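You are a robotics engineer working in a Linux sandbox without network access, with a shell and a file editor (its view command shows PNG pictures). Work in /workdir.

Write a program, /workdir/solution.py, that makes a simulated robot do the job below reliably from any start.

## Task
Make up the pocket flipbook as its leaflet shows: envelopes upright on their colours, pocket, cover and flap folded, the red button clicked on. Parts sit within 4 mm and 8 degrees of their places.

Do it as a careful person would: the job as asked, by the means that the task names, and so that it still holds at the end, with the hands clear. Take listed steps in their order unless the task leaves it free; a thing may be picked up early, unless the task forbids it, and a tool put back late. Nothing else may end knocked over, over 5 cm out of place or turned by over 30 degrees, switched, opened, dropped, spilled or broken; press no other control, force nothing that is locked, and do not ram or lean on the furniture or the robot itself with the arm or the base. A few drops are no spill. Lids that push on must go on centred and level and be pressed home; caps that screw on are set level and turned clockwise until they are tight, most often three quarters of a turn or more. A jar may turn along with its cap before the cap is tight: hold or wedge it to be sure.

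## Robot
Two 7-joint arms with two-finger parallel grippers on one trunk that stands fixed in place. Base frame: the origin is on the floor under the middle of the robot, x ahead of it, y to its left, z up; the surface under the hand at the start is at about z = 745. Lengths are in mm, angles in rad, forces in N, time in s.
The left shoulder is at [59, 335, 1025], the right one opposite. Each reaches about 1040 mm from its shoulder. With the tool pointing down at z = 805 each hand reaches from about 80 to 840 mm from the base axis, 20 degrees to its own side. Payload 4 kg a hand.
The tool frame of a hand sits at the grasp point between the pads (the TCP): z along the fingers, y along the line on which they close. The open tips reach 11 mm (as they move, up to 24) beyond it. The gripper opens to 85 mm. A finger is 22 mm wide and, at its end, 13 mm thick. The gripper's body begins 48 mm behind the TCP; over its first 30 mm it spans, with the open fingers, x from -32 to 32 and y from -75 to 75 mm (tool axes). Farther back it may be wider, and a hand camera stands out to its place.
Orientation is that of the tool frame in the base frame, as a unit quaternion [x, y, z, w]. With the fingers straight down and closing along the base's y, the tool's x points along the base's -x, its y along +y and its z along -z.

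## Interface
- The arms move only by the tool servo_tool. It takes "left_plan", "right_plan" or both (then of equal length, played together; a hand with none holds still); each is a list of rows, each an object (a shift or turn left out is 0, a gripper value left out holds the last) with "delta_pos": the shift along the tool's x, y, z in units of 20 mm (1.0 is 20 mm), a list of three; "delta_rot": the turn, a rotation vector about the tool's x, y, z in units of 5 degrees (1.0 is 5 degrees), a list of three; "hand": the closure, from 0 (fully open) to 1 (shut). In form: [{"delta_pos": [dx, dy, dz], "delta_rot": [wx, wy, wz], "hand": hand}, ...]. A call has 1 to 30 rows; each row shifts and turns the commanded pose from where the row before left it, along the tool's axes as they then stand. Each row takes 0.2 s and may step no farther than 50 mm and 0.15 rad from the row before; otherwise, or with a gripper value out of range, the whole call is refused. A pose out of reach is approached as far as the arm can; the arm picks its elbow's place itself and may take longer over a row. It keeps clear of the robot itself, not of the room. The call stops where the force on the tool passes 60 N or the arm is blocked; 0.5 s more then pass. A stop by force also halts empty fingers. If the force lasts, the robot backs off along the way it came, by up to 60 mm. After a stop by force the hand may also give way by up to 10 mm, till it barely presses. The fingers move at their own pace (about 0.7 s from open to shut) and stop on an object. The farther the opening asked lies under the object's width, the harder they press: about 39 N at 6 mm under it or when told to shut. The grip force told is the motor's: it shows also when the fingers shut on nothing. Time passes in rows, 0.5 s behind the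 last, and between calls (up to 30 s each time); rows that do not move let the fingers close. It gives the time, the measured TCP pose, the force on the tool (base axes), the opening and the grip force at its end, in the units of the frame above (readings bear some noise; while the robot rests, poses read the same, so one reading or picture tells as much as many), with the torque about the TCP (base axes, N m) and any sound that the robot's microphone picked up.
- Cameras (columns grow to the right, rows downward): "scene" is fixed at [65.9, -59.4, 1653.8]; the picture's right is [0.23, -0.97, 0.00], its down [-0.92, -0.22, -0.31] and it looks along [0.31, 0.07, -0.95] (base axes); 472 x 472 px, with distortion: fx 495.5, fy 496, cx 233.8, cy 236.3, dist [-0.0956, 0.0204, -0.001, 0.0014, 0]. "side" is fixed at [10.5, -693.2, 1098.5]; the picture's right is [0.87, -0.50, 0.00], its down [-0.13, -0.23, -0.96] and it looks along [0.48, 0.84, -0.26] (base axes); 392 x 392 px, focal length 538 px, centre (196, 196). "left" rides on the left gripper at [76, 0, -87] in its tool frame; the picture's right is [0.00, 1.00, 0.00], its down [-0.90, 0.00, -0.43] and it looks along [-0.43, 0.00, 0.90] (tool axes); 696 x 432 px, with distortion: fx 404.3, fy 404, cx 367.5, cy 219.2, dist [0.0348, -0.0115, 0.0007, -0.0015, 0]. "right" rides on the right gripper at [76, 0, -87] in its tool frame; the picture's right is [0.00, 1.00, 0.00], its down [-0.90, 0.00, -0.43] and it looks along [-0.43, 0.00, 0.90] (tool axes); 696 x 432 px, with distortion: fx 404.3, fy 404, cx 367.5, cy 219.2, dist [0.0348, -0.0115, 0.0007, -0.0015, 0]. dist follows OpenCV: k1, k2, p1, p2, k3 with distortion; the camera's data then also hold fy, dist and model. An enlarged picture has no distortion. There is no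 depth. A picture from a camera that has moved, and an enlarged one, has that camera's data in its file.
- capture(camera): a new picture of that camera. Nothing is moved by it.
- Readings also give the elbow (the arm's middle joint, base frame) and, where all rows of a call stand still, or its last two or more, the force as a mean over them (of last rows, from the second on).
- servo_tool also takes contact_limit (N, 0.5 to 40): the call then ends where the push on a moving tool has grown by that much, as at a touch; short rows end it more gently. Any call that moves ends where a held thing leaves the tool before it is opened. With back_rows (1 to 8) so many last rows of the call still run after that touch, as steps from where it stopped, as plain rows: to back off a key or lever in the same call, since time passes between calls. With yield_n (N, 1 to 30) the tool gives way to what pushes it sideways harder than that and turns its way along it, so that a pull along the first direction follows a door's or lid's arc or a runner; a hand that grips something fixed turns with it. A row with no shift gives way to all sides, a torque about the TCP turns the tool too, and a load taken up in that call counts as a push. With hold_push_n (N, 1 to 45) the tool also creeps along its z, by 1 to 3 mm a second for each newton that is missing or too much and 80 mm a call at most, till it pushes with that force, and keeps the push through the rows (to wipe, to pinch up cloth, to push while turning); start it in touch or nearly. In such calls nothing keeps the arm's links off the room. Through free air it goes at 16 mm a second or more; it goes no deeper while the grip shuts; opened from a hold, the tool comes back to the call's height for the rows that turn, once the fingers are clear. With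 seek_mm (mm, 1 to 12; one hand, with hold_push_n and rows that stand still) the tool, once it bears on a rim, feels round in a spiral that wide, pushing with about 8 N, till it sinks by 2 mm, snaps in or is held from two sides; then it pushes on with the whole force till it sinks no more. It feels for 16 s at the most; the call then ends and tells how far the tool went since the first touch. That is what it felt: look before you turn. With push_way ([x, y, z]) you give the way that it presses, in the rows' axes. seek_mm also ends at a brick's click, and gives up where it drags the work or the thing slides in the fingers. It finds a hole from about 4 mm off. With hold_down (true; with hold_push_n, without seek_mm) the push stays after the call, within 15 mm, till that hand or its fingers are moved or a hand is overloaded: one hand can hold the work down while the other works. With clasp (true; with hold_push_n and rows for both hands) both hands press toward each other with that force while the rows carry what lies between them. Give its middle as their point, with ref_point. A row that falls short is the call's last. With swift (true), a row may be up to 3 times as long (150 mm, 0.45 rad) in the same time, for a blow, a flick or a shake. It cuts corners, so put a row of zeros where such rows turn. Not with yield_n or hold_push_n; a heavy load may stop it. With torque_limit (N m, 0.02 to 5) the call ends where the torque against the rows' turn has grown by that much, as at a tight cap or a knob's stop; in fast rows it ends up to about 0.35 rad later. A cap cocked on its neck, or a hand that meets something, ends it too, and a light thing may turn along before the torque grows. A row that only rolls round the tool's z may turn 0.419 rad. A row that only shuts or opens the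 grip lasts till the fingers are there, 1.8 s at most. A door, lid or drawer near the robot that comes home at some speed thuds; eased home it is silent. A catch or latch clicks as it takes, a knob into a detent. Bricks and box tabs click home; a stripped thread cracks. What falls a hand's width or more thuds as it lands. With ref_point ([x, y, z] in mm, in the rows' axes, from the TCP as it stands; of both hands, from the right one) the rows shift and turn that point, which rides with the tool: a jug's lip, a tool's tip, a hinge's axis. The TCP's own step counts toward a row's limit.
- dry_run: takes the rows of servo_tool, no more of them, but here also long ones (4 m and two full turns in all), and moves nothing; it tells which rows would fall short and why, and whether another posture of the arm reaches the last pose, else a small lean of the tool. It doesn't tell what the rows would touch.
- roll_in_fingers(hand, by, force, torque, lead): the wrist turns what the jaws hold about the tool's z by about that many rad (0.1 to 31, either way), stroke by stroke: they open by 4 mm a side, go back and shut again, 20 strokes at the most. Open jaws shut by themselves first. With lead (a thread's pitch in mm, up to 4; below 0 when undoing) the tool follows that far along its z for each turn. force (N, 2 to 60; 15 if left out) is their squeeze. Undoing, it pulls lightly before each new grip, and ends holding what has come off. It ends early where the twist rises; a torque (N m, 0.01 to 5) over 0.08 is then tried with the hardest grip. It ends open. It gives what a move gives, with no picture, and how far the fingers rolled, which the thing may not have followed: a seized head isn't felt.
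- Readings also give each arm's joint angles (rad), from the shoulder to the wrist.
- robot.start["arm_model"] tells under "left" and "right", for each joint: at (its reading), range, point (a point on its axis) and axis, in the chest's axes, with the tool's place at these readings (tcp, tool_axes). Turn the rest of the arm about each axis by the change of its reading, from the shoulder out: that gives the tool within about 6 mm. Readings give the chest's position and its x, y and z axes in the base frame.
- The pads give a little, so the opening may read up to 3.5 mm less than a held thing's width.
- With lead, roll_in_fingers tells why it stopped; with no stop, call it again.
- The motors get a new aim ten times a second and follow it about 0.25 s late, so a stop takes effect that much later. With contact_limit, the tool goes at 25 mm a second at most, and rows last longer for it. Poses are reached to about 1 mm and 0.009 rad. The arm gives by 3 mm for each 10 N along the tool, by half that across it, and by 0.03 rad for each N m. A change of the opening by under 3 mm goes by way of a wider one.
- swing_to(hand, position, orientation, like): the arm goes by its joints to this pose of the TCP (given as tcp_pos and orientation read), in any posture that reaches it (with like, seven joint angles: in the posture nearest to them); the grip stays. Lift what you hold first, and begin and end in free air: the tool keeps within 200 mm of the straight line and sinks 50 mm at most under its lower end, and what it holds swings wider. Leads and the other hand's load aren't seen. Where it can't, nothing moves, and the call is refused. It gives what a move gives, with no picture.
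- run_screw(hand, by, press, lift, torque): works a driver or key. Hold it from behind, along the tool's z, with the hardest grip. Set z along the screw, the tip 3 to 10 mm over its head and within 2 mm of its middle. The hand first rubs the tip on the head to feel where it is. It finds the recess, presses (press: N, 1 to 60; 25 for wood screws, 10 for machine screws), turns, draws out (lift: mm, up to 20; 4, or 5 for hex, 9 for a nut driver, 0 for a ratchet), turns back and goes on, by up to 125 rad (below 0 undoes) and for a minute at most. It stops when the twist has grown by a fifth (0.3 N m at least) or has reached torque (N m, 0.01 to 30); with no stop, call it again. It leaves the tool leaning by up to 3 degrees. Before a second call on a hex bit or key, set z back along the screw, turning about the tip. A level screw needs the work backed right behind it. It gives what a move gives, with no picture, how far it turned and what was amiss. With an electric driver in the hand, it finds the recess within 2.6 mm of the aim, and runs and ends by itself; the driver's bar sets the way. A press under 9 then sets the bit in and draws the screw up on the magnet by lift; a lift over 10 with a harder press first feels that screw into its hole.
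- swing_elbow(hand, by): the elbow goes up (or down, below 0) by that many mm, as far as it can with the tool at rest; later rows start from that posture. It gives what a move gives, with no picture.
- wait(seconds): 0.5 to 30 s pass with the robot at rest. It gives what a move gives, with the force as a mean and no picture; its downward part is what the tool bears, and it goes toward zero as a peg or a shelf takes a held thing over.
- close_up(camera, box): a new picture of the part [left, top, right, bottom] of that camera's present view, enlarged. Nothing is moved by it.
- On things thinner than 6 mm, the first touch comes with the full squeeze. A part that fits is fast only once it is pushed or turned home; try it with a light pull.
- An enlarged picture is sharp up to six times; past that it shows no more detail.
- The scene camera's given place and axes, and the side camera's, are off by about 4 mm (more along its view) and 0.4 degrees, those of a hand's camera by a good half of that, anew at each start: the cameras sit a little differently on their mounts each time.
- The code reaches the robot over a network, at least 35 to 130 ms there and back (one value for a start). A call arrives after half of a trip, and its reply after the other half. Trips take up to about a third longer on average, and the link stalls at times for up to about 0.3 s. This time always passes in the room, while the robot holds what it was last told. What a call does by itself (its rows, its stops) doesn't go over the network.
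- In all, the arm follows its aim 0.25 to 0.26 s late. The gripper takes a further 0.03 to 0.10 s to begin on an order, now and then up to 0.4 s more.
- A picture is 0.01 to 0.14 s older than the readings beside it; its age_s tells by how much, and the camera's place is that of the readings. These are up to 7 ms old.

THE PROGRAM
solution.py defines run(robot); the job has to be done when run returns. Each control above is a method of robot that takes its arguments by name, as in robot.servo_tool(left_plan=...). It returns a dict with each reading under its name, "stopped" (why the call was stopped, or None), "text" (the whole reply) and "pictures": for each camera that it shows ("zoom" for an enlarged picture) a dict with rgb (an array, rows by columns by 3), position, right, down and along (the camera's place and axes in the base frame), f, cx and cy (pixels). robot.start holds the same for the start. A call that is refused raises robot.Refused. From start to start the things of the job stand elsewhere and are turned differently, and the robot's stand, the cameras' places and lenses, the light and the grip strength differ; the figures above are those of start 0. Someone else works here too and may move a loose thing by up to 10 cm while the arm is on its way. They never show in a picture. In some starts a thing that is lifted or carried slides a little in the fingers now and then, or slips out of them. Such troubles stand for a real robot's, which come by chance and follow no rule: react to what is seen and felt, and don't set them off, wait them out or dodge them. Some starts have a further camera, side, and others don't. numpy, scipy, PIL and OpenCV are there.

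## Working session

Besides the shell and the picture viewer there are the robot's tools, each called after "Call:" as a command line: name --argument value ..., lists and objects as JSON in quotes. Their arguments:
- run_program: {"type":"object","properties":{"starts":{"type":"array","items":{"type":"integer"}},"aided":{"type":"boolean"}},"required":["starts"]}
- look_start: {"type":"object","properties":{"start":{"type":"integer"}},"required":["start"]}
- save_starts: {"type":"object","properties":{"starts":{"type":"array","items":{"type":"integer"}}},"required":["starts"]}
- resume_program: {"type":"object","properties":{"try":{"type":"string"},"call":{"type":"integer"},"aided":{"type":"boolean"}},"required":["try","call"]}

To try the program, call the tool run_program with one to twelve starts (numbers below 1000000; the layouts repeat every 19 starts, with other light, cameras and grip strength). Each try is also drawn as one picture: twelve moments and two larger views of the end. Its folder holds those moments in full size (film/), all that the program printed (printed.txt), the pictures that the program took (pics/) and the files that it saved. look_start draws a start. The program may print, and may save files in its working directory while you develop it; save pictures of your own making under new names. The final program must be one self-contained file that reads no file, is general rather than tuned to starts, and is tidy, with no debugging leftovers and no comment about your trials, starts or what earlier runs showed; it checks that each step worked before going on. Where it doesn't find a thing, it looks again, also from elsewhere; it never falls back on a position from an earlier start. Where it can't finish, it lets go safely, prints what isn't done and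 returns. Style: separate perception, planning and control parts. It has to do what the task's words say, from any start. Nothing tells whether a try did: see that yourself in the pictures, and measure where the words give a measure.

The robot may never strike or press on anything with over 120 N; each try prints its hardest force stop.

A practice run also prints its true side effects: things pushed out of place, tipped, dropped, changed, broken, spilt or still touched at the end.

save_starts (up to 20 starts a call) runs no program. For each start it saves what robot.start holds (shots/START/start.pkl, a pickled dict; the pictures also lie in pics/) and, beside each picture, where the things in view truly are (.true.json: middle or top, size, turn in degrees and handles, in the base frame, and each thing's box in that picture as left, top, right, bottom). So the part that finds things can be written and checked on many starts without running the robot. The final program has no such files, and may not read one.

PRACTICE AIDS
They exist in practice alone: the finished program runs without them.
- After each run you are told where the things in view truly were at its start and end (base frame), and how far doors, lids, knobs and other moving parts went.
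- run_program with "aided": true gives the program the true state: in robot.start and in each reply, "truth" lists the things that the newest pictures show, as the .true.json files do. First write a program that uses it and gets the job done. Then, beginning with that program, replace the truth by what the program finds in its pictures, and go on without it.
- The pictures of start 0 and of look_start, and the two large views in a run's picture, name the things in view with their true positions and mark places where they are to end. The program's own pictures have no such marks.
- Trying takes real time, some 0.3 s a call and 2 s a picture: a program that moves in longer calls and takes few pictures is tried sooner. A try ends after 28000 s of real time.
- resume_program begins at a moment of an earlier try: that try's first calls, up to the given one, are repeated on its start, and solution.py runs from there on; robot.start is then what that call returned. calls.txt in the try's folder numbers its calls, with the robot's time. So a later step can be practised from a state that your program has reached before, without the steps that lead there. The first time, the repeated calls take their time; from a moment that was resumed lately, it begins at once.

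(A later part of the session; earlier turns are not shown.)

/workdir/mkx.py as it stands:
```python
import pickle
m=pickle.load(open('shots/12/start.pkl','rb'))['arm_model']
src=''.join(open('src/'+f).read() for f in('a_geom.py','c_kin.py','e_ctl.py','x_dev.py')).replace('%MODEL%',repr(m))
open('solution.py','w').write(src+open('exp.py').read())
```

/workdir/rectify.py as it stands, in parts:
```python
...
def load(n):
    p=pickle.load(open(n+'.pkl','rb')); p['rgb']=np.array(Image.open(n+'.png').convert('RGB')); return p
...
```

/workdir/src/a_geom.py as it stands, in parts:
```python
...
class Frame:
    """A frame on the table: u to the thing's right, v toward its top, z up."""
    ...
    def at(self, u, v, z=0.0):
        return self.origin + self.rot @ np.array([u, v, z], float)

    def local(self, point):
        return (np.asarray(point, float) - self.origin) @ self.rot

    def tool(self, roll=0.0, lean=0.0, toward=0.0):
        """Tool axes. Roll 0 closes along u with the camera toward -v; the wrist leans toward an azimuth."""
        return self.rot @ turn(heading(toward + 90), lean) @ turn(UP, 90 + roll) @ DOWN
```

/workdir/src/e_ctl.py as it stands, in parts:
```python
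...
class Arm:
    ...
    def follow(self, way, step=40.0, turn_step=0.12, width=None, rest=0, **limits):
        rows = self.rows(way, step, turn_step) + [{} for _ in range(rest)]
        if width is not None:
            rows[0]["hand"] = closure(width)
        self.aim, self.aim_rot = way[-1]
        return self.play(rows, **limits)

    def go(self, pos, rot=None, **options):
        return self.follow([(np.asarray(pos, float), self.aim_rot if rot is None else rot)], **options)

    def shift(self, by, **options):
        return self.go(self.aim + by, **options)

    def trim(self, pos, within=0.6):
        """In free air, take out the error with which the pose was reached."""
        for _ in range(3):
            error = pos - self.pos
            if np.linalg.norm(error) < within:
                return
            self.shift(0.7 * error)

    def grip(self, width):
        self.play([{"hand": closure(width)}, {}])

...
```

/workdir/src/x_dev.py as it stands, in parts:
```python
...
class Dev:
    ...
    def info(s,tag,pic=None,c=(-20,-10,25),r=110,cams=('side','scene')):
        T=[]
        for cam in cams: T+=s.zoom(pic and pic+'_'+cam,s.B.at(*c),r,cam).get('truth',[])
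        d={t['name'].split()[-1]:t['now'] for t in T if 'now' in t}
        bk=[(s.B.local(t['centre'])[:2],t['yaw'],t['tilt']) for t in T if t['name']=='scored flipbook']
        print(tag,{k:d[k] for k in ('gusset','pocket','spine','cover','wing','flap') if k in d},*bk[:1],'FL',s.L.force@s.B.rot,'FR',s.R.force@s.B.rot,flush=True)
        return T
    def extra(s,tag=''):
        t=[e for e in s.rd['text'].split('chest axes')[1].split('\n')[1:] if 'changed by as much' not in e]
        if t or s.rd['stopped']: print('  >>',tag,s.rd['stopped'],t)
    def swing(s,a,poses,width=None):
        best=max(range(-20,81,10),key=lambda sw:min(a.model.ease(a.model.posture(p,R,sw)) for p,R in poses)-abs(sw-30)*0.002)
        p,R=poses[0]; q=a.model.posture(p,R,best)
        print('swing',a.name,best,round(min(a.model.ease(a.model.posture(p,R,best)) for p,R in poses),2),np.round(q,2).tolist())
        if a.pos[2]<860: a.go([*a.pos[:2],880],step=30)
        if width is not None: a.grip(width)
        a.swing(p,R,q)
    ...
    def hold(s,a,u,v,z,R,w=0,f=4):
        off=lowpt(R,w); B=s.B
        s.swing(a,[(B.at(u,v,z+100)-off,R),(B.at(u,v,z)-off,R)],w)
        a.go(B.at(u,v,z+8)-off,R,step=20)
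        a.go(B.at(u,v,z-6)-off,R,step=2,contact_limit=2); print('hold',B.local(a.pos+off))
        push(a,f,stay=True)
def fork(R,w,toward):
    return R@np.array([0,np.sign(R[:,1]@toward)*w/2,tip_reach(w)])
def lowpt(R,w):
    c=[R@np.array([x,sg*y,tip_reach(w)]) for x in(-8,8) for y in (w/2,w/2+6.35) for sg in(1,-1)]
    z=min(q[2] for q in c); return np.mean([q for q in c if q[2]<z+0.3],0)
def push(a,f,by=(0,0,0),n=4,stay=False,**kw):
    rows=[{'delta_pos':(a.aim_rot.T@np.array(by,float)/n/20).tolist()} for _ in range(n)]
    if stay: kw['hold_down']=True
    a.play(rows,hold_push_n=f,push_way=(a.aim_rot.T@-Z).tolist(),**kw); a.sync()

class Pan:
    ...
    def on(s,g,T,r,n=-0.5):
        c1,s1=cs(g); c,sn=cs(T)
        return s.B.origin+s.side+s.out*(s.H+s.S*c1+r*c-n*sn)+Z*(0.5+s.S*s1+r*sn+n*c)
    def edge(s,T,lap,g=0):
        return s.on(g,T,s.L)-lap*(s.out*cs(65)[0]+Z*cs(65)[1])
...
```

```bash
cd /workdir && cat exp.py; echo ------; for r in 014 020 022 023 024; do echo "=== $r"; ls runs | grep $r; done; sed -n '/^def one/,$p' runs/022_start12/solution.py; cat runs/022_start12/printed.txt
```

```text
def run(robot):
    B=Frame(482,-29.2,-108.9); d=Dev(robot,B); L,R=d.L,d.R
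    P=Pan(B,180,43,8.7,83,(0,28,0)); V=(-20,0,40)
    w=34; Q=B.tool(0,25,180); off=fork(Q,w,P.out)
    QR=B.tool(0,32,0); oR=lowpt(QR,0)
    R.shift(4*Z,step=2); print(B.local(R.pos+oR),R.force); R.sync()
    R.go(B.at(44,-42,8)-oR,step=4)
    R.go(B.at(44,-42,-4)-oR,step=2,contact_limit=3); push(R,12,stay=True); print(B.local(R.pos+oR)); d.info('hop','hop',V)
    L.grip(w); d.info('open',None,V)
    L.follow([(P.on(85,100,64)-off,Q)]+[(P.on(95,t,64)-off,Q) for t in range(108,145,6)],step=8,rest=1); d.info('144',None,V)
    L.follow([(P.on(95,t,64)-off,Q) for t in (150,155,160)],step=8,rest=1); d.info('160','a160',V)
    R.sync(); R.follow([(B.at(u,v,z)-oR,QR) for u,v,z in ((46,-42,8),(58,-42,18),(70,-20,18))],step=4); d.info('off',None,V)
    R.go(B.at(70,-20,-3)-oR,step=3,contact_limit=4); push(R,14,stay=True); d.info('flap held',None,V)
    L.follow([(P.on(95,165,64)-off,Q)],step=3)
    shut_at(L,P.on(95,165,64),Q,w,P.out); d.info('shut','shut',V)
    off=lowpt(Q,0)
    L.follow([(P.on(90,167,r)-off,Q) for r in (50,28)],step=5); d.info('in','in',V)
    L.shift(-20*Z,step=2,contact_limit=4); print('touch',B.local(L.pos+off)); d.info('touch','touch',V)
    for k in range(6):
        push(L,8,(2.5 if k else 0)*B.u,n=3); print(B.local(L.pos+off)); d.extra(); d.info(f'drag{k}',f'drag{k}',V)
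        if B.local(L.pos+off)[2]<10: break
------
=== 014
014_start12
=== 020
020_start12
=== 022
022_start12
=== 023
023_start12
=== 024
024_start12
swing left 60 0.72 [-0.19, 1.08, -1.27, 1.51, 0.72, 1.02, -2.31]
hold [-20.7   7.2   5.1]
held {'gusset': 0.9, 'pocket': 20.0, 'spine': 0.5, 'cover': 3.7, 'wing': 0.5, 'flap': 22.0} (array([0.3, 0.1]), -109.0, 0) FL [-1.1 -2.8 14.6] FR [0.1 0.3 0.5]
swing right 40 0.69 [0.34, 0.75, -1.1, 1.96, 1.21, 1.25, 2.37]
edge {'gusset': 14.1, 'pocket': 54.3, 'spine': 0.5, 'cover': 3.8, 'wing': 0.5, 'flap': 22.0} (array([0.3, 0.1]), -109.0, 0) FL [-1.2 -2.7 12.7] FR [-0.3 -1.2  0.1]
down {'gusset': 10.7, 'pocket': 69.7, 'spine': 0.5, 'cover': 3.8, 'wing': 0.5, 'flap': 22.0} (array([0.3, 0.1]), -109.0, 0) FL [-1.3 -2.1 12.8] FR [-0.9 -1.2  0.1]
(50, 118, 14) {'gusset': 10.1, 'pocket': 104.8, 'spine': 0.5, 'cover': 3.8, 'wing': 0.5, 'flap': 22.0} (array([0.3, 0.1]), -109.0, 0) FL [-0.7 -2.8 13.3] FR [ 0.5 -0.9  0.6]
(95, 160, 15) {'gusset': 7.9, 'pocket': 147.0, 'spine': 0.5, 'cover': 3.8, 'wing': 0.5, 'flap': 22.0} (array([0.3, 0.1]), -109.0, 0) FL [-0.8 -2.4 11.7] FR [-0.7 -0.5  0.2]
free {'gusset': 2.7, 'pocket': 76.7, 'spine': 0.5, 'cover': 3.8, 'wing': 0.5, 'flap': 22.0} (array([0.3, 0.1]), -109.0, 0) FL [-0.7 -2.  13. ] FR [0.5 0.3 0.1]
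swing right 70 0.67 [-0.48, 1.07, -1.64, 2.31, 1.51, 0.83, 0.85]
touch [ 30.  -46.9  10.2]
touch {'gusset': 13.2, 'pocket': 152.7, 'spine': 0.5, 'cover': 3.8, 'wing': 0.5, 'flap': 22.0} (array([0.3, 0.1]), -109.0, 0) FL [ 0.3 -1.6 11.9] FR [-0.4  0.1  0.5]
[ 30.  -44.8   3.9]
press {'gusset': 43.3, 'pocket': 135.7, 'spine': 0.5, 'cover': 3.8, 'wing': 0.5, 'flap': 22.0} (array([0.3, 0.1]), -109.0, 0) FL [-1.2 -1.7 14.7] FR [ 4.5  2.4 21.1]
Lfree {'gusset': 44.3, 'pocket': 134.8, 'spine': 0.5, 'cover': 3.8, 'wing': 0.5, 'flap': 22.0} (array([0.3, 0.1]), -109.0, 0) FL [1.  0.2 0.1] FR [ 4.6  2.3 21.3]
```

```bash
cd /workdir && sed -n '/^def one/,$p' runs/023_start12/solution.py; cat runs/023_start12/printed.txt; echo; echo =====014; sed -n '/^def run/,$p' runs/014_start12/solution.py
```

```text
def one(a,w):
    r=a.rows([w],1e3,10); a.aim,a.aim_rot=w; return r
def run(robot):
    B=Frame(482,-29.7,-108.7); d=Dev(robot,B); L,R=d.L,d.R
    P=Pan(B,180,43,8.7,83,(0,28,0)); V=(-20,0,40)
    w=34; Q=B.tool(0,25,180); off=fork(Q,w,P.out)
    d.swing(L,[(B.at(-142,28,110)-off,Q),(B.at(-142,28,4)-off,Q),(B.at(10,28,10)-off,Q)],w)
    L.go(B.at(-139,28,10)-off,Q,step=20)
    L.go(B.at(-139,28,0)-off,step=2,contact_limit=1.5); print('table',B.local(L.pos+off),L.force)
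    L.shift(0.8*Z)
    L.shift(12*B.u,step=1,contact_limit=1.5); print('edge',B.local(L.pos+off),L.force)
    dl=L.pos+off-P.edge(4,1.8); dl[2]=0; print(dl@B.rot)
    for seg in ([(8,2,1),(14,2.6,4),(22,3.2,7)],[(30,3.6,9),(38,4,10),(46,4.5,11)],[(54,6,12),(61,9,12),(68,14,12)]):
        L.follow([(P.edge(*s)+dl-off,Q) for s in seg],step=6,rest=1); d.info(str(seg[-1]),None,V)
    def pinch(g,T):
        Q=B.tool(0,90-T,180); return P.on(g,T,62,1.6)-Q[:,2]*24,Q
    L.follow([pinch(12,82)],step=4); L.grip(0); print(L.width,L.squeeze); d.info('pinched',None,V)
    for seg in ([(30,93),(55,102)],[(85,109),(112,115)]):
        L.follow([pinch(*s) for s in seg],step=3,rest=2); d.info(f'stand {seg[-1]}',None,V)
    L.grip(w); d.info('open',None,V)
    L.follow([(P.on(85,100,64)-off,Q)]+[(P.on(95,t,64)-off,Q) for t in range(108,153,6)],step=8,rest=1); d.info('150','a150',V)
    QR=B.tool(0,32,0); oR=lowpt(QR,0)
    R.sync(); R.shift(3*Z,step=1); R.sync()
    both(d,[(P.on(95,t,64)-off,Q) for t in (151,153,155,157,159,161,163,165,166,166)],[(B.at(u,-44,z)-oR,QR) for u,z in((31,7),(33,7),(35,7),(37,7),(39,7),(42,7),(45,8),(49,10),(54,14),(60,20))])
    d.info('166','a166',V)
    R.go(B.at(70,-20,18)-oR,step=8)
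    R.go(B.at(70,-20,-3)-oR,step=3,contact_limit=4); push(R,14,stay=True); d.info('flap held',None,V)
    shut_at(L,P.on(95,166,64),Q,w,P.out); d.info('shut','shut',V)
    off=lowpt(Q,0)
    L.follow([(P.on(90,166,r)-off,Q) for r in (50,28)],step=5); d.info('in','in',V)
    L.shift(-20*Z,step=2,contact_limit=4); print('touch',B.local(L.pos+off)); d.info('touch','touch',V)
    for k in range(6):
        push(L,8,(2.5 if k else 0)*B.u,n=3); print(B.local(L.pos+off)); d.extra(); d.info(f'drag{k}',f'drag{k}',V)
        if B.local(L.pos+off)[2]<10: break
swing left 80 0.58 [-0.39, 1.27, -1.57, 1.41, 0.93, 1.33, 2.48]
table [-138.8   27.6    4.1] [ 0.  -0.9  0.6]
edge [-134.    27.6    4.9] [ 1.9  1.2 -0.7]
[-0.2 -0.4  0. ]
(22, 3.2, 7) {'gusset': 47.8, 'pocket': 131.6, 'spine': 6.5, 'cover': 14.4, 'wing': 0.6, 'flap': 22.0} (array([-0.7, -0.2]), -109.0, 0) FL [-1.4 -0.6 -0.1] FR [ 3.6  1.3 21.3]
(46, 4.5, 11) {'gusset': 47.8, 'pocket': 131.6, 'spine': 0.2, 'cover': 46.9, 'wing': 0.6, 'flap': 22.0} (array([-0.7, -0.2]), -109.0, 0) FL [-2.8 -1.6  3.2] FR [ 3.2  2.6 20.8]
(68, 14, 12) {'gusset': 47.9, 'pocket': 131.5, 'spine': 9.0, 'cover': 60.2, 'wing': 0.6, 'flap': 22.0} (array([-0.7, -0.2]), -109.0, 0) FL [ 0.3  1.  -1.4] FR [ 3.7  1.8 21.1]
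4.1 22.0
pinched {'gusset': 47.9, 'pocket': 131.5, 'spine': 11.9, 'cover': 71.7, 'wing': 0.6, 'flap': 22.0} (array([-0.7, -0.2]), -109.0, 0) FL [-0.6 -0.1 -0.7] FR [ 5.3  2.  21.3]
stand (55, 102) {'gusset': 47.9, 'pocket': 131.5, 'spine': 58.4, 'cover': 43.7, 'wing': 0.6, 'flap': 22.0} (array([-0.7, -0.2]), -109.0, 0) FL [-0.6  0.3 -1. ] FR [ 4.4  1.2 21.2]
stand (112, 115) {'gusset': 47.9, 'pocket': 131.5, 'spine': 99.3, 'cover': 16.5, 'wing': 0.6, 'flap': 22.0} (array([-0.7, -0.2]), -109.0, 0) FL [-4.2 -1.1  1.5] FR [ 6.9  1.5 21.4]
open {'gusset': 47.9, 'pocket': 131.5, 'spine': 67.7, 'cover': 39.6, 'wing': 0.6, 'flap': 22.0} (array([-0.7, -0.2]), -109.0, 0) FL [-1.9  0.7 -0.2] FR [ 5.1  1.6 23.2]
150 {'gusset': 47.8, 'pocket': 131.6, 'spine': 85.9, 'cover': 54.5, 'wing': 0.6, 'flap': 22.0} (array([-0.7, -0.2]), -109.0, 0) FL [-11.5  -6.1  15.4] FR [ 6.6  1.4 22.1]
166 {'gusset': 33.6, 'pocket': 127.8, 'spine': 47.2, 'cover': 113.1, 'wing': 0.6, 'flap': 22.0} (array([20.5, -0.4]), -112.0, 0) FL [-0.1 -0.6  0.5] FR [ 0.4 -0.2  0. ]
flap held {'gusset': 28.5, 'pocket': 113.6, 'spine': 49.9, 'cover': 112.0, 'wing': -2.7, 'flap': 3.2} (array([17. ,  3.7]), -114.0, 0) FL [-0.2  0.  -0.6] FR [ 1.8  0.7 12.8]
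shut {'gusset': 28.9, 'pocket': 113.6, 'spine': 49.2, 'cover': 112.9, 'wing': -2.5, 'flap': 2.6} (array([17. ,  3.7]), -114.0, 0) FL [ 0.1 -0.9  0.3] FR [ 2.1 -0.6 13.9]
in {'gusset': 26.4, 'pocket': 85.6, 'spine': 46.8, 'cover': 102.9, 'wing': -2.3, 'flap': 2.3} (array([17. ,  3.7]), -114.0, 0) FL [-0.6 -1.  -0.4] FR [ 2.9  0.  13.9]
touch [-16.1  28.7  14.5]
touch {'gusset': 22.0, 'pocket': 95.7, 'spine': 42.5, 'cover': 112.4, 'wing': -0.4, 'flap': 0.5} (array([17. ,  3.7]), -114.0, 0) FL [-0.7  0.6  1. ] FR [ 3.5 -0.6 14.1]
[-16.5  28.6   8.2]
drag0 {'gusset': 33.4, 'pocket': 127.0, 'spine': 22.7, 'cover': 144.6, 'wing': -0.4, 'flap': 0.5} (array([17. ,  3.7]), -114.0, 0) FL [-1.4  0.2  3.3] FR [ 3.5 -0.8 13.3]

=====014
def run(robot):
    B=Frame(481,-29,-108.8); d=Dev(robot,B); L,R=d.L,d.R
    for name,a,c,yaw,(u,v) in [('blue',R,[514,-235],-75,(0,31)),('green',R,[431,-257],-75,(-93.2,-31)),('red',L,[483,156],-87,(-93.2,31)),('cream',L,[397,151],-87,(0,-31))]:
        E=Frame(*c,yaw); Q=E.tool(); r=tip_reach(62)
        d.swing(a,[(E.at(0,0,120),Q),(E.at(0,0,30),Q),(B.at(u,v,30),B.tool())],74)
        a.settle(E.at(0,0,11.8+r),Q,step=25)
        a.grip(58); print(name,a.width,a.squeeze)
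        a.shift(40*Z,step=20)
        a.settle(B.at(u,v,45),B.tool())
        a.go(B.at(u,v,8+r),step=10)
        a.go(B.at(u,v,-3+r),step=2,contact_limit=2)
        a.grip(69); a.shift(30*Z,step=20); a.grip(0)
        a.go(B.at(u,v,12+24),step=10)
        a.go(B.at(u,v,24),step=2,contact_limit=3)
        a.shift(-4.5*Z,step=1,rest=4); print(a.force); d.extra()
        a.shift(50*Z,step=20)
        if name in('green','cream'): d.park(a)
    T=d.info('env','env')
    print([(B.local(t['centre']),t['yaw'],t['tilt']) for t in T if 'hook' in t['name']][:4])
    Q=B.tool(-90,25,180); d.hold(L,-22,8,4,Q,44)
    d.info('held','held')
    w=46; Q=B.tool(90,25,-90); off=fork(Q,w,-B.v)
    d.swing(R,[(B.at(29,-106,100)-off,Q),(B.at(29,-106,4)-off,Q),(B.at(29,-40,4)-off,Q)],w)
    R.settle(B.at(29,-106,12)-off,Q,step=20)
    R.go(B.at(29,-106,4)-off,step=4); R.go(B.at(29,-95,4)-off,step=4)
    for lo,hi in((10,60),(60,100),(100,130)):
        R.follow([(B.at(29,-64.7-r*cs(t)[0],1+r*cs(t)[1])-off,Q) for t in np.arange(lo,hi+1,10) for r in [np.interp(t,[10,130],[30,24])]],step=5,rest=3)
        d.info(f'arc{hi}',f'arc{hi}')
```

View /workdir/start0/pics/000_scene.png

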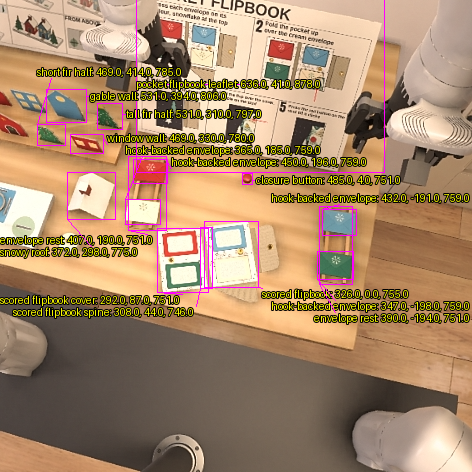

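```bash
cd /workdir && sed -n '/^def run/,$p' runs/022_start12/solution.py; cat runs/024_start12/printed.txt; tail -20 runs/023_start12/calls.txt; ls runs/023_start12; cat coll.py; cat mont.py
```

```text
def run(robot):
    B=Frame(482,-29.7,-108.5); d=Dev(robot,B); L,R=d.L,d.R
    Q=B.tool(-90,25,180); d.hold(L,-22,8,4,Q,44,13)
    d.info('held')
    P=Pan(B,-90,60,4.7,36,(29,0,0))
    w=46; Q=B.tool(90,25,-90); off=fork(Q,w,P.out)
    d.swing(R,[(B.at(29,-106,100)-off,Q),(B.at(29,-106,4)-off,Q),(B.at(29,-40,4)-off,Q)],w)
    R.go(B.at(29,-106,12)-off,Q,step=20)
    R.go(B.at(29,-106,4.5)-off,step=4); R.trim(R.aim); R.follow([(P.edge(22,9)-off,Q)],step=3)
    R.follow([(P.edge(t,9,g)-off,Q) for t,g in((30,4),(40,8),(50,11),(60,12),(68,12))],step=4,rest=1); d.info('edge')
    R.follow([(P.on(12,t,r)-off,Q) for t,r in((74,20),(80,13))],step=4,rest=1); d.info('down','down')
    for seg in ([(30,98,13.5),(50,118,14)],[(70,138,14.5),(95,160,15)]):
        R.follow([(P.on(*s)-off,Q) for s in seg],step=2,rest=1); d.info(str(seg[-1]),f'p{seg[-1][0]}')
    R.follow([(B.at(29,v,z)-off,Q) for v,z in((-55,20),(-75,45),(-75,80))],step=8)
    d.info('free','free')
    Q=B.tool(0,32,0); off=lowpt(Q,0)
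    R.shift(30*Z+30*B.u)
    d.swing(R,[(B.at(45,-95,110)-off,Q),(B.at(32,-45,5)-off,Q)],0)
    R.go(B.at(30,-92,24)-off,Q,step=20)
    R.follow([(P.on(90,t,22)+B.u-9*B.v-off,Q) for t in (90,105,120,135,150,165)],step=5)
    R.shift(-12*Z,step=2,contact_limit=3); print('touch',B.local(R.pos+off)); d.info('touch')
    push(R,22,stay=True); d.extra(); print(B.local(R.pos+off)); d.info(f'press',f'press')
    L.shift(60*Z-30*B.u,step=15)
    d.info('Lfree')
[ 31.  -44.7   4.2] [-0.2 -4.3 13.5]
[ 43.1 -44.9   4.4]
hop {'gusset': 48.8, 'pocket': 130.6, 'spine': 0.2, 'cover': 3.7, 'wing': 0.6, 'flap': 22.0} (array([12.8, -0.9]), -108.0, 0) FL [-0.2  0.2  0.4] FR [ 0.9 -0.  12.8]
open {'gusset': 49.3, 'pocket': 130.2, 'spine': 0.2, 'cover': 3.7, 'wing': 0.6, 'flap': 22.0} (array([12.8, -0.9]), -108.0, 0) FL [-1.1 -0.5 -0.2] FR [-0.4 -1.4 13. ]
144 {'gusset': 50.0, 'pocket': 129.6, 'spine': 0.2, 'cover': 3.7, 'wing': 0.6, 'flap': 22.0} (array([12.8, -0.9]), -108.0, 0) FL [-0.1  0.9 -0.8] FR [ 0.  -0.4 11.7]
160 {'gusset': 50.2, 'pocket': 129.4, 'spine': 0.2, 'cover': 3.7, 'wing': 0.6, 'flap': 22.0} (array([12.8, -0.9]), -108.0, 0) FL [ 0.1 -0.4 -0.3] FR [-0.2 -0.2 10.9]
off {'gusset': 27.4, 'pocket': 85.7, 'spine': -1.0, 'cover': 5.0, 'wing': 0.6, 'flap': 22.0} (array([12.7,  8.6]), -109.0, 0) FL [ 0.2  0.5 -0.9] FR [0.2 0.2 0.1]
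flap held {'gusset': 27.4, 'pocket': 85.6, 'spine': -1.3, 'cover': 4.9, 'wing': -5.4, 'flap': 5.1} (array([11.4,  9.2]), -109.0, 0) FL [-0.1 -0.1 -0.2] FR [ 1.4 -0.8 14.5]
shut {'gusset': 27.4, 'pocket': 85.6, 'spine': -1.3, 'cover': 4.9, 'wing': -5.4, 'flap': 5.1} (array([11.4,  9.2]), -109.0, 0) FL [ 0.1 -0.7 -0.2] FR [ 1.7 -1.5 14.8]
in {'gusset': 27.4, 'pocket': 85.6, 'spine': -1.3, 'cover': 4.9, 'wing': -5.4, 'flap': 5.1} (array([11.4,  9.2]), -109.0, 0) FL [-0.6  0.1  0.2] FR [ 2.3 -1.1 14.8]
touch [-15.7  27.4   4.5]
touch {'gusset': 27.4, 'pocket': 85.6, 'spine': 0.2, 'cover': 4.9, 'wing': -1.1, 'flap': 1.1} (array([11.4,  9.2]), -109.0, 0) FL [0.1 0.3 1.3] FR [ 1.7 -1.  14.1]
[-15.9  27.7   3.6]
drag0 {'gusset': 27.4, 'pocket': 85.6, 'spine': 0.5, 'cover': 4.9, 'wing': -0.1, 'flap': 0.1} (array([11.4,  9.2]), -109.0, 0) FL [-1.2 -1.5  7.5] FR [ 1.  -0.5 15.4]
153 216.7 s servo_tool
154 216.8 s close_up
155 217.0 s close_up
156 218.6 s servo_tool
157 220.2 s servo_tool
158 221.5 s servo_tool
159 221.6 s close_up
160 221.7 s close_up
161 223.3 s servo_tool
162 223.4 s close_up
163 223.6 s close_up
164 225.8 s servo_tool
165 225.9 s close_up
166 226.1 s close_up
167 227.7 s servo_tool
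168 227.8 s close_up
169 228.0 s close_up
170 229.4 s servo_tool
171 229.5 s close_up
172 229.8 s close_up
a150_scene.pkl
a150_scene.png
a150_side.pkl
a150_side.png
a166_scene.pkl
a166_scene.png
a166_side.pkl
a166_side.png
calls.txt
drag0_scene.pkl
drag0_scene.png
drag0_side.pkl
drag0_side.png
film
film.png
in_scene.pkl
in_scene.png
in_side.pkl
in_side.png
pics
printed.txt
shut_scene.pkl
shut_scene.png
shut_side.pkl
shut_side.png
solution.py
touch_scene.pkl
touch_scene.png
touch_side.pkl
touch_side.png
import numpy as np
from scipy.spatial import cKDTree
from lib0 import *
exec(open('/workdir/lib1.py').read())
from functools import lru_cache
def box(x,y,z,s=4):
    g=[np.linspace(a,b,max(2,int(abs(b-a)/s)+2)) for a,b in (x,y,z)]
    P=np.stack(np.meshgrid(*g,indexing='ij'),-1); m=np.ones(P.shape[:3],bool); m[1:-1,1:-1,1:-1]=False
    return P[m]
def cyl(r,z,s=7):
    a=np.linspace(0,2*np.pi,int(2*np.pi*r/s)); return np.array([[r*np.cos(t),r*np.sin(t),k] for t in a for k in np.linspace(*z,int(abs(z[1]-z[0])/s)+2)])
@lru_cache(None)
def hand(w):
    r=reach(w); h=w/2; P=[]
    for sg in(1,-1):
        for x,y,z,s in [((-11,11),(h,h+6.4),(r-37.5,r),2),((-11,11),(h+6.4,h+13),(r-37.5,r-6.5),2),((-14.5,14.5),(h,h+15),(r-61,r-36),4),((-8,8),(h+15,h+30),(r-61,r-42),4),((-19,19),(0,h/2+17),(-70,r-58),5),((-14,14),(58,75),(-70,-33),4),((-14,14),(40,70),(-95,-70),5)]:
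            P.append(box(x,y,z,s)*[1,sg,1])
    P+=[box((-19,19),(-42,42),(-100,-50),6),cyl(38,(-165,-98)),cyl(42,(-260,-165)),cyl(50,(-360,-260)),box((-55,-30),(-18,18),(-122,-80),6),box((65,100),(-16,16),(-118,-82),5),box((35,70),(-6,6),(-125,-103),6),box((35,80),(-50,50),(-163,-135),7)]
    return np.vstack(P)
class Bk(Book):
    def __init__(s): super().__init__([0,0],0); s.o=np.zeros(3)
B=Bk()
def cloud(p,R,w): return p+hand(int(w))@R.T
def gap(a,b):
    d,i=cKDTree(a).query(b,distance_upper_bound=80); k=d.argmin(); return round(float(min(d[k],80)),1),np.round(b[k]).tolist()
def leafgap(a,v0=70):
    "distance to a leaflet leaning back 33 deg whose foot is at v0"
    c,s=cs(33); m=a[:,2]<300
    return round(float(((v0-a[m,1])*c+a[m,2]*s).min()),1)
def lowest(a,far=40,p=None):
    m=np.linalg.norm(a-p,axis=1)>far; return round(float(a[m,2].min()),1)
def tipped(P,R,w=0):
    H=hand(int(w)); H=H[H[:,2]>reach(w)-0.1]@R.T; lo=H[H[:,2]<H[:,2].min()+0.3].mean(0); return np.array(P)-lo
if __name__=='__main__':
    L=B.tool(90,35,180); l=cloud(tipped([-15,38,4],L),L,0)
    for tot in (100,110,120):
        R=B.tool(90,90-tot,-90); c,s=cs(tot); print(tot,gap(l,cloud(B.P(28,-60-20*c,5+20*s)-fork(R,0,-B.v),R,0)))
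import sys
from PIL import Image, ImageDraw
def mont(files, out, cols, scale=1.0, labels=None, crop=None):
    ims=[Image.open(f).convert('RGB') if isinstance(f,str) else Image.fromarray(f) for f in files]
    if crop: ims=[i.crop(crop) for i in ims]
    ims=[i.resize((int(i.width*scale),int(i.height*scale)),Image.LANCZOS) for i in ims]
    w=max(i.width for i in ims);h=max(i.height for i in ims)
    rows=(len(ims)+cols-1)//cols
    M=Image.new('RGB',(w*cols,h*rows))
    for k,i in enumerate(ims):
        M.paste(i,((k%cols)*w,(k//cols)*h))
        ImageDraw.Draw(M).text(((k%cols)*w+3,(k//cols)*h+3),labels[k] if labels else (files[k].split('/')[-1] if isinstance(files[k],str) else str(k)),fill=(255,255,0),stroke_width=1,stroke_fill=(0,0,0))
    M.save(out)
if __name__=='__main__':
    mont(sys.argv[4:],sys.argv[1],int(sys.argv[2]),float(sys.argv[3]))
```

```bash
cd /workdir && cat runs/023_start12/calls.txt | sed -n 115,175p | cut -c1-150; python3 -c "
import json
d=json.load(open('shots/12/pics/000_scene.true.json'))
print(json.dumps(d)[:6000])"
```

```text
115 166.3 s servo_tool
116 166.3 s close_up
117 166.4 s close_up
118 167.5 s servo_tool
119 168.7 s servo_tool
120 182.9 s swing_to
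121 184.8 s servo_tool
122 186.4 s servo_tool
123 187.2 s servo_tool
124 189.4 s servo_tool
125 191.2 s servo_tool
126 191.3 s capture
127 191.4 s close_up
128 191.4 s capture
129 191.5 s close_up
130 193.5 s servo_tool
131 193.6 s close_up
132 193.7 s close_up
133 195.7 s servo_tool
134 195.8 s close_up
135 195.9 s close_up
136 197.1 s servo_tool
137 198.5 s servo_tool
138 198.5 s close_up
139 198.6 s close_up
140 202.0 s servo_tool
141 202.1 s close_up
142 202.2 s close_up
143 205.2 s servo_tool
144 205.3 s close_up
145 205.3 s close_up
146 207.6 s servo_tool
147 207.7 s close_up
148 207.8 s close_up
149 212.0 s servo_tool
150 212.1 s close_up
151 212.2 s close_up
152 213.6 s servo_tool
153 216.7 s servo_tool
154 216.8 s close_up
155 217.0 s close_up
156 218.6 s servo_tool
157 220.2 s servo_tool
158 221.5 s servo_tool
159 221.6 s close_up
160 221.7 s close_up
161 223.3 s servo_tool
162 223.4 s close_up
163 223.6 s close_up
164 225.8 s servo_tool
165 225.9 s close_up
166 226.1 s close_up
167 227.7 s servo_tool
168 227.8 s close_up
169 228.0 s close_up
170 229.4 s servo_tool
171 229.5 s close_up
172 229.8 s close_up
{"time_s": 0.0, "things": [{"name": "scored flipbook", "centre": [481.0, -29.0, 755.0], "size": [86.0, 120.0, 19.0], "yaw": -109.0, "tilt": 0, "foot_top_z": [745.0, 764.0], "box": [250, 219, 315, 277]}, {"name": "hook-backed envelope", "centre": [483.0, 156.0, 759.0], "size": [62.0, 44.0, 3.0], "yaw": -87.0, "tilt": 0, "foot_top_z": [758.0, 761.0], "box": [282, 153, 303, 181]}, {"name": "hook-backed envelope", "centre": [431.0, -257.0, 759.0], "size": [62.0, 44.0, 3.0], "yaw": -75.0, "tilt": 0, "foot_top_z": [758.0, 761.0], "box": [236, 333, 261, 365]}, {"name": "hook-backed envelope", "centre": [514.0, -235.0, 759.0], "size": [62.0, 44.0, 3.0], "yaw": -75.0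, "tilt": 0, "foot_top_z": [758.0, 761.0], "box": [276, 327, 300, 357]}, {"name": "hook-backed envelope", "centre": [397.0, 151.0, 759.0], "size": [62.0, 44.0, 3.0], "yaw": -87.0, "tilt": 0, "foot_top_z": [758.0, 761.0], "box": [244, 151, 265, 179]}, {"name": "closure button", "centre": [338.0, 53.0, 751.0], "size": [18.0, 18.0, 12.0], "yaw": -123.0, "tilt": 0, "foot_top_z": [745.0, 757.0], "box": [219, 200, 228, 209]}, {"name": "snowy roof", "centre": [472.0, 248.0, 775.0], "size": [76.0, 76.0, 61.0], "yaw": -90.0, "tilt": 0, "foot_top_z": [745.0, 806.0], "box": [273, 113, 310, 148]}, {"name": "window wall", "centre": [569.0, 280.0, 780.0], "size": [55.0, 3.0, 58.0], "yaw": -90.0, "tilt": 0, "foot_top_z": [751.0, 809.0]}, {"name": "tall fir half", "centre": [631.0, 260.0, 797.0], "size": [54.0, 3.0, 92.0], "yaw": -90.0, "tilt": 0, "foot_top_z": [751.0, 843.0], "box": [358, 116, 373, 143]}, {"name": "envelope rest", "centre": [440.0, 153.0, 751.0], "size": [150.0, 52.0, 13.0], "yaw": 3.0, "tilt": 0, "foot_top_z": [745.0, 758.0], "box": [240, 154, 307, 181]}, {"name": "gable wall", "centre": [631.0, 344.0, 806.0], "size": [62.0, 3.0, 110.0], "yaw": -90.0, "tilt": 0, "foot_top_z": [751.0, 861.0], "box": [361, 101, 368, 110]}, {"name": "scored flipbook cover", "centre": [511.0, 60.0, 751.0], "handles": [[503.0, 98.0, 755.0]], "moves": "turns", "axis": [0.95, -0.32, 0.0], "pivot": [498.0, 21.0, 746.0], "now": 6.9, "shut_open": [90.0, 0.0], "box": [269, 183, 332, 238]}, {"name": "short fir half", "centre": [569.0, 364.0, 785.0], "size": [54.0, 3.0, 68.0], "yaw": -90.0, "tilt": 0, "foot_top_z": [751.0, 820.0]}, {"name": "battery tea light", "centre": [370.0, 255.0, 763.0], "size": [38.0, 38.0, 36.0], "yaw": -90.0, "tilt": 0, "foot_top_z": [745.0, 781.0], "box": [240, 112, 257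, 130]}, {"name": "scored flipbook spine", "centre": [496.0, 16.0, 746.0], "moves": "turns", "axis": [0.95, -0.32, 0.0], "pivot": [495.0, 12.0, 746.0], "now": -0.0, "shut_open": [90.0, 0.0], "box": [267, 216, 317, 242]}, {"name": "scored flipbook gusset", "centre": [422.0, -9.0, 746.0], "moves": "turns", "axis": [0.32, 0.95, 0.0], "pivot": [424.0, -9.0, 746.0], "now": -0.0, "shut_open": [90.0, 0.0], "box": [249, 220, 265, 252]}]}
```

```bash
cd /workdir && cat > exp.py <<'EOF'
def run(robot):
    B=Frame(482,-29.7,-108.5); d=Dev(robot,B); L,R=d.L,d.R
    Q=B.tool(-90,25,180); d.hold(L,-22,8,4,Q,44,14)
    d.info('held')
    P=Pan(B,-90,60,4.7,36,(29,0,0))
    w=46; Q=B.tool(90,25,-90); off=fork(Q,w,P.out)
    d.swing(R,[(B.at(29,-106,100)-off,Q),(B.at(29,-106,4)-off,Q),(B.at(29,-40,4)-off,Q)],w)
    R.go(B.at(29,-106,12)-off,Q,step=20)
    R.go(B.at(29,-106,4.5)-off,step=4); R.trim(R.aim); R.follow([(P.edge(22,9)-off,Q)],step=3)
    R.follow([(P.edge(t,9,g)-off,Q) for t,g in((30,4),(40,8),(50,11),(60,12),(68,12))]+[(P.on(12,t,r)-off,Q) for t,r in((74,20),(80,13))],step=4,rest=1); d.info('down')
    R.follow([(P.on(*s)-off,Q) for s in [(30,98,13.5),(50,118,14),(70,138,14.5),(95,160,15)]],step=2,rest=1); d.info('swept')
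    def pinch(g,T):
        Q=B.tool(90,90-T,-90); return P.on(g,T,20,0)-Q[:,2]*24,Q
    R.follow([(P.on(20,110,20)-off,Q),pinch(3,80)],step=5); d.info('back','back'); R.grip(0); print(R.width,R.squeeze); d.info('pinched','pinched')
    for seg in ([(30,90)],[(60,100)],[(90,110)],[(120,120)],[(135,125)]):
        R.follow([pinch(*s) for s in seg],step=3,rest=2); d.info(f'stand {seg[-1]}')
    R.grip(w); d.info('open','open')
    R.shift(40*Z-20*B.v,step=10); d.info('free','free')
    Q=B.tool(0,32,0); off=lowpt(Q,0)
    R.shift(30*Z+30*B.u)
    d.swing(R,[(B.at(45,-95,110)-off,Q),(B.at(32,-45,5)-off,Q)],0)
    R.go(B.at(30,-75,30)-off,Q,step=20)
    R.follow([(P.on(90,t,18)+B.u-6*B.v-off,Q) for t in (120,135,150,165)],step=5)
    R.shift(-12*Z,step=2,contact_limit=3); print('touch',B.local(R.pos+off)); d.info('touch')
    push(R,14,stay=True); d.extra(); print(B.local(R.pos+off)); d.info(f'press',f'press')
    L.shift(60*Z-30*B.u,step=15)
    d.info('Lfree')
EOF
python3 mkx.py
```

```text
(no output)
```

Call:
resume_program --try "014_start12" --call 74 --aided true

```text
start 12: the program ran to its end; ended at 181 s after 62 calls; force stops 0; side effects: folio gusset is still touched; folio pocket is still touched; picture: runs/025_start12/film.png
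truly, at the start (base frame, mm): scored flipbook middle [481.0, -29.0, 755.0], turned -109.0 degrees; hook-backed envelope middle [483.0, 156.0, 759.0], turned -87.0 degrees; hook-backed envelope middle [431.0, -257.0, 759.0], turned -75.0 degrees; hook-backed envelope middle [514.0, -235.0, 759.0], turned -75.0 degrees; hook-backed envelope middle [397.0, 151.0, 759.0], turned -87.0 degrees; closure button middle [338.0, 53.0, 751.0], turned -123.0 degrees; snowy roof middle [472.0, 248.0, 775.0], turned -90.0 degrees; window wall middle [569.0, 280.0, 780.0], turned -90.0 degrees; tall fir half middle [631.0, 260.0, 797.0], turned -90.0 degrees; envelope rest middle [440.0, 153.0, 751.0], turned 3.0 degrees; gable wall middle [631.0, 344.0, 806.0], turned -90.0 degrees; scored flipbook cover middle [511.0, 60.0, 751.0], turned to 6.9 degrees (shut 90.0, open 0.0); short fir half middle [569.0, 364.0, 785.0], turned -90.0 degrees; battery tea light middle [370.0, 255.0, 763.0], turned -90.0 degrees; scored flipbook spine middle [496.0, 16.0, 746.0], turned to -0.0 degrees (shut 90.0, open 0.0); scored flipbook gusset middle [422.0, -9.0, 746.0], turned to -0.0 degrees (shut 90.0, open 0.0)
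truly, at the end (base frame, mm): scored flipbook middle [489.0, -27.0, 755.0], turned -110.0 degrees; hook-backed envelope middle [550.0, 50.0, 751.0], turned -110.0 degrees; hook-backed envelope middle [492.0, 70.0, 751.0], turned -110.0 degrees; hook-backed envelope middle [521.0, -36.0, 748.0], turned -110.0 degrees; hook-backed envelope middle [461.0, -14.0, 748.0], turned -110.0 degrees; closure button middle [338.0, 53.0, 751.0], turned -123.0 degrees; scored flipbook pocket middle [440.0, -21.0, 750.0], turned to 127.8 degrees (shut 90.0, open 0.0); scored flipbook gusset middle [431.0, -6.0, 747.0], turned to 50.8 degrees (shut 90.0, open 0.0); scored flipbook wing middle [472.0, -73.0, 746.0], turned to 1.3 degrees (shut 90.0, open 0.0); scored flipbook closure flap middle [464.0, -93.0, 753.0], turned to 21.8 degrees (shut 90.0, open 0.0); scored flipbook spine middle [505.0, 18.0, 746.0], turned to 0.3 degrees (shut 90.0, open 0.0); scored flipbook cover middle [521.0, 61.0, 749.0], turned to 4.4 degrees (shut 90.0, open 0.0); envelope rest middle [440.0, 153.0, 751.0], turned 3.0 degrees; envelope rest middle [472.0, -246.0, 751.0], turned 15.0 degrees; pocket flipbook leaflet middle [722.0, -27.0, 878.0], turned -99.0 degrees; snowy roof middle [472.0, 248.0, 775.0], turned -90.0 degrees
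truly, parts that move: scored flipbook cover turns from 90 (shut) to 0 (open) degrees: 6.9 at the start, 3.7 to 6.9 on the way, 4.4 at the end; scored flipbook spine turns from 90 (shut) to 0 (open) degrees: -0 at the start, -0.1 to 2.7 on the way, 0.3 at the end; scored flipbook gusset turns from 90 (shut) to 0 (open) degrees: -0 at the start, -0 to 66.9 on the way, 50.8 at the end; scored flipbook wing turns from 90 (shut) to 0 (open) degrees: 0.5 at the start, 0.5 to 1.3 on the way, 1.3 at the end; scored flipbook closure flap turns from 90 (shut) to 0 (open) degrees: 22 at the start, 21.8 to 22 on the way, 21.8 at the end; scored flipbook pocket turns from 90 (shut) to 0 (open) degrees: 20 at the start, 20 to 147.6 on the way, 127.8 at the end
'gusset': 10.5, 'pocket': 67.7, 'spine': 0.5, 'cover': 3.8, 'wing': 0.5, 'flap': 22.0} (array([0.3, 0.1]), -109.0, 0) FL [-1.4 -2.9 14.1] FR [-0.4 -1.6  0.5]
swept {'gusset': 10.9, 'pocket': 147.3, 'spine': 0.5, 'cover': 3.8, 'wing': 0.5, 'flap': 22.0} (array([0.3, 0.1]), -109.0, 0) FL [-1.6 -2.2 14.2] FR [-0.5 -0.9  0.5]
back {'gusset': 4.9, 'pocket': 76.1, 'spine': 0.5, 'cover': 3.8, 'wing': 0.5, 'flap': 22.0} (array([0.3, 0.1]), -109.0, 0) FL [-0.6 -2.7 14. ] FR [ 0.7 -0.4 -0.1]
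1.5 15.4
pinched {'gusset': 5.4, 'pocket': 74.9, 'spine': 0.5, 'cover': 3.8, 'wing': 0.5, 'flap': 22.0} (array([0.3, 0.1]), -109.0, 0) FL [-0.8 -2.9 14.4] FR [ 0.4 -1.5 -0.5]
stand (30, 90) {'gusset': 10.5, 'pocket': 79.9, 'spine': 0.7, 'cover': 3.8, 'wing': 0.5, 'flap': 22.0} (array([0.3, 0.1]), -109.0, 0) FL [-0.4 -2.5 14.3] FR [ 3.6 -2.2  0.2]
stand (60, 100) {'gusset': 35.9, 'pocket': 64.2, 'spine': 0.9, 'cover': 3.8, 'wing': 0.5, 'flap': 22.0} (array([-0.,  1.]), -108.0, 0) FL [-1.5 -2.  14. ] FR [ 2.2 -1.4 -3.6]
stand (90, 110) {'gusset': 52.6, 'pocket': 53.2, 'spine': 0.8, 'cover': 3.8, 'wing': 0.5, 'flap': 22.0} (array([-1.3,  1.7]), -109.0, 1) FL [-2.3  7.  14.1] FR [ 4.1 -8.  -1.4]
stand (120, 120) {'gusset': 66.9, 'pocket': 44.5, 'spine': 2.1, 'cover': 3.8, 'wing': 0.5, 'flap': 22.0} (array([-3.2,  1. ]), -110.0, 2) FL [-2.2 23.4 14.1] FR [  4.9 -21.2   8.9]
stand (135, 125) {'gusset': 51.7, 'pocket': 57.4, 'spine': 2.7, 'cover': 3.9, 'wing': 0.5, 'flap': 22.0} (array([-2.3,  7.7]), -109.0, 2) FL [-14.2  16.6  13.5] FR [  8.5 -23.1  13.2]
open {'gusset': 33.2, 'pocket': 59.4, 'spine': 0.5, 'cover': 4.4, 'wing': 1.3, 'flap': 21.9} (array([-2.3,  7.7]), -109.0, 0) FL [-9.3 24.  13.3] FR [  8.  -30.8  17.4]
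free {'gusset': 33.2, 'pocket': 59.4, 'spine': 0.5, 'cover': 4.4, 'wing': 1.3, 'flap': 21.9} (array([-3.8,  6.1]), -110.0, 0) FL [-4.5  4.  18. ] FR [ 3.5 -0.7  0.4]
swing right 70 0.67 [-0.48, 1.07, -1.64, 2.31, 1.51, 0.83, 0.85]
touch [ 29.7 -47.5   6.2]
touch {'gusset': 48.9, 'pocket': 128.2, 'spine': 0.5, 'cover': 4.4, 'wing': 1.3, 'flap': 21.8} (array([-4.8,  5.8]), -110.0, 0) FL [-5.   2.2 14.5] FR [-0.6  0.9  2.6]
[ 30.2 -47.5   4.2]
press {'gusset': 50.6, 'pocket': 128.0, 'spine': 0.5, 'cover': 4.4, 'wing': 1.3, 'flap': 21.8} (array([-4.8,  5.8]), -110.0, 0) FL [-4.   2.8 14.4] FR [ 3.6  0.3 14.1]
Lfree {'gusset': 50.8, 'pocket': 127.8, 'spine': 0.3, 'cover': 4.4, 'wing': 1.3, 'flap': 21.8} (array([-4.8,  5.8]), -110.0, 0) FL [0.6 0.7 0.6] FR [ 4.8  0.4 14.4]
```

```bash
cd /workdir && python3 mont.py view/a.png 3 0.9 runs/025_start12/{back,pinched,open}_side.png runs/025_start12/{back,pinched,open}_scene.png
```

```text
(no output)
```

View /workdir/view/a.png

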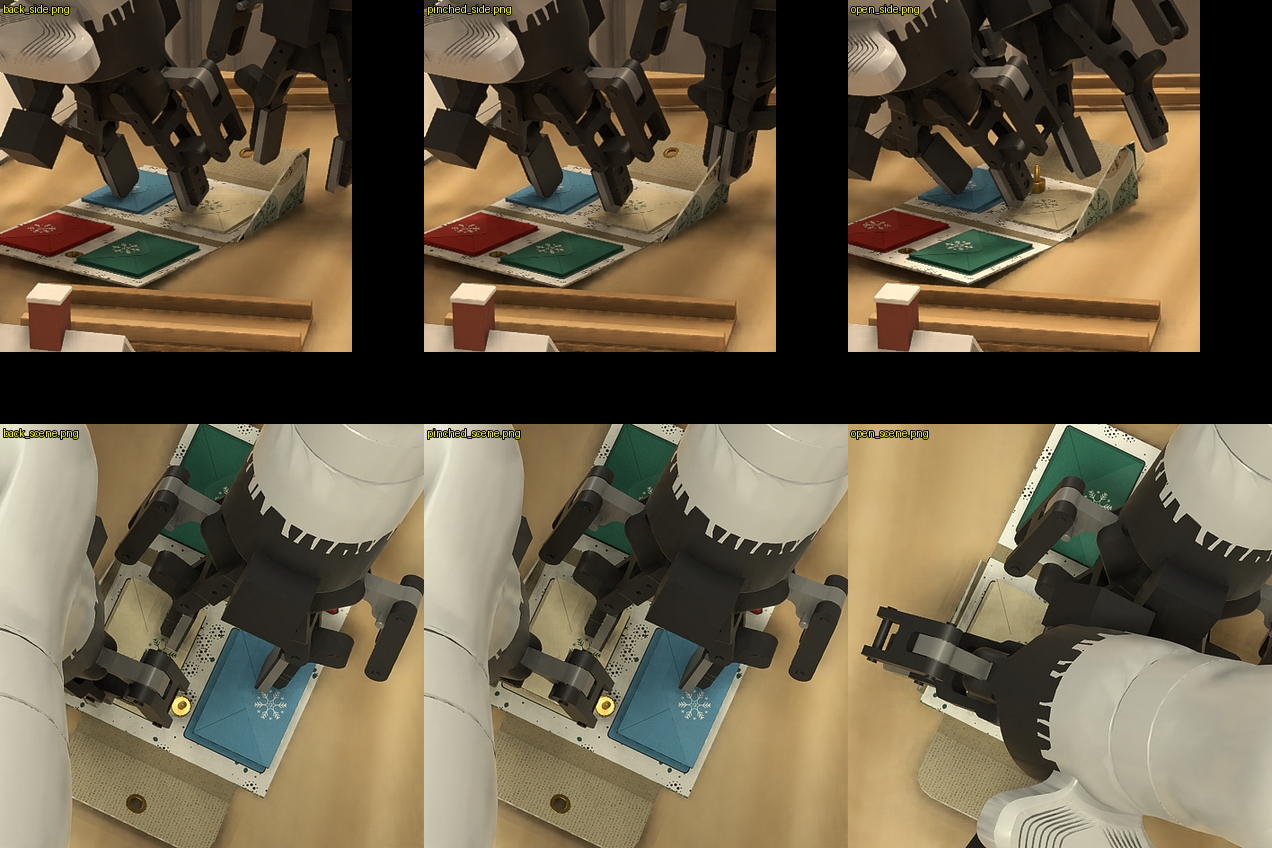

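```bash
cd /workdir && tail -3 runs/025_start12/calls.txt && cat > exp.py <<'EOF'
def run(robot):
    B=Frame(489,-27,-110); d=Dev(robot,B); L,R=d.L,d.R
    Q=B.tool(0,32,0); off=lowpt(Q,0)
    P=Pan(B,-90,60,4.7,36,(29,0,0))
    Q2=B.tool(-90,25,180); d.hold(L,-25,8,4,Q2,44,12)
    for k in range(3):
        R.shift(6*Z,step=2)
        R.follow([(P.on(60,t,20)+B.u-6*B.v-off,Q) for t in (165,150,135,120,105,90)],step=5,rest=2); d.info('free')
        R.follow([(P.on(60,t,20)+B.u-6*B.v-off,Q) for t in (105,120,135,150,165)],step=5)
        R.shift(-12*Z,step=2,contact_limit=3); d.info('touch')
        push(R,14 if k!=1 else 35,stay=True); d.info('press')
        if k==0: robot.wait(seconds=30); robot.wait(seconds=30); d.info('waited')
    R.shift(6*Z,step=2)
    R.follow([(P.on(60,t,20)+B.u-6*B.v-off,Q) for t in (165,150,135,120,105,90)],step=5,rest=2); d.info('free')
EOF
python3 mkx.py
```

```text
134 181.1 s servo_tool
135 181.1 s close_up
136 181.2 s close_up
```

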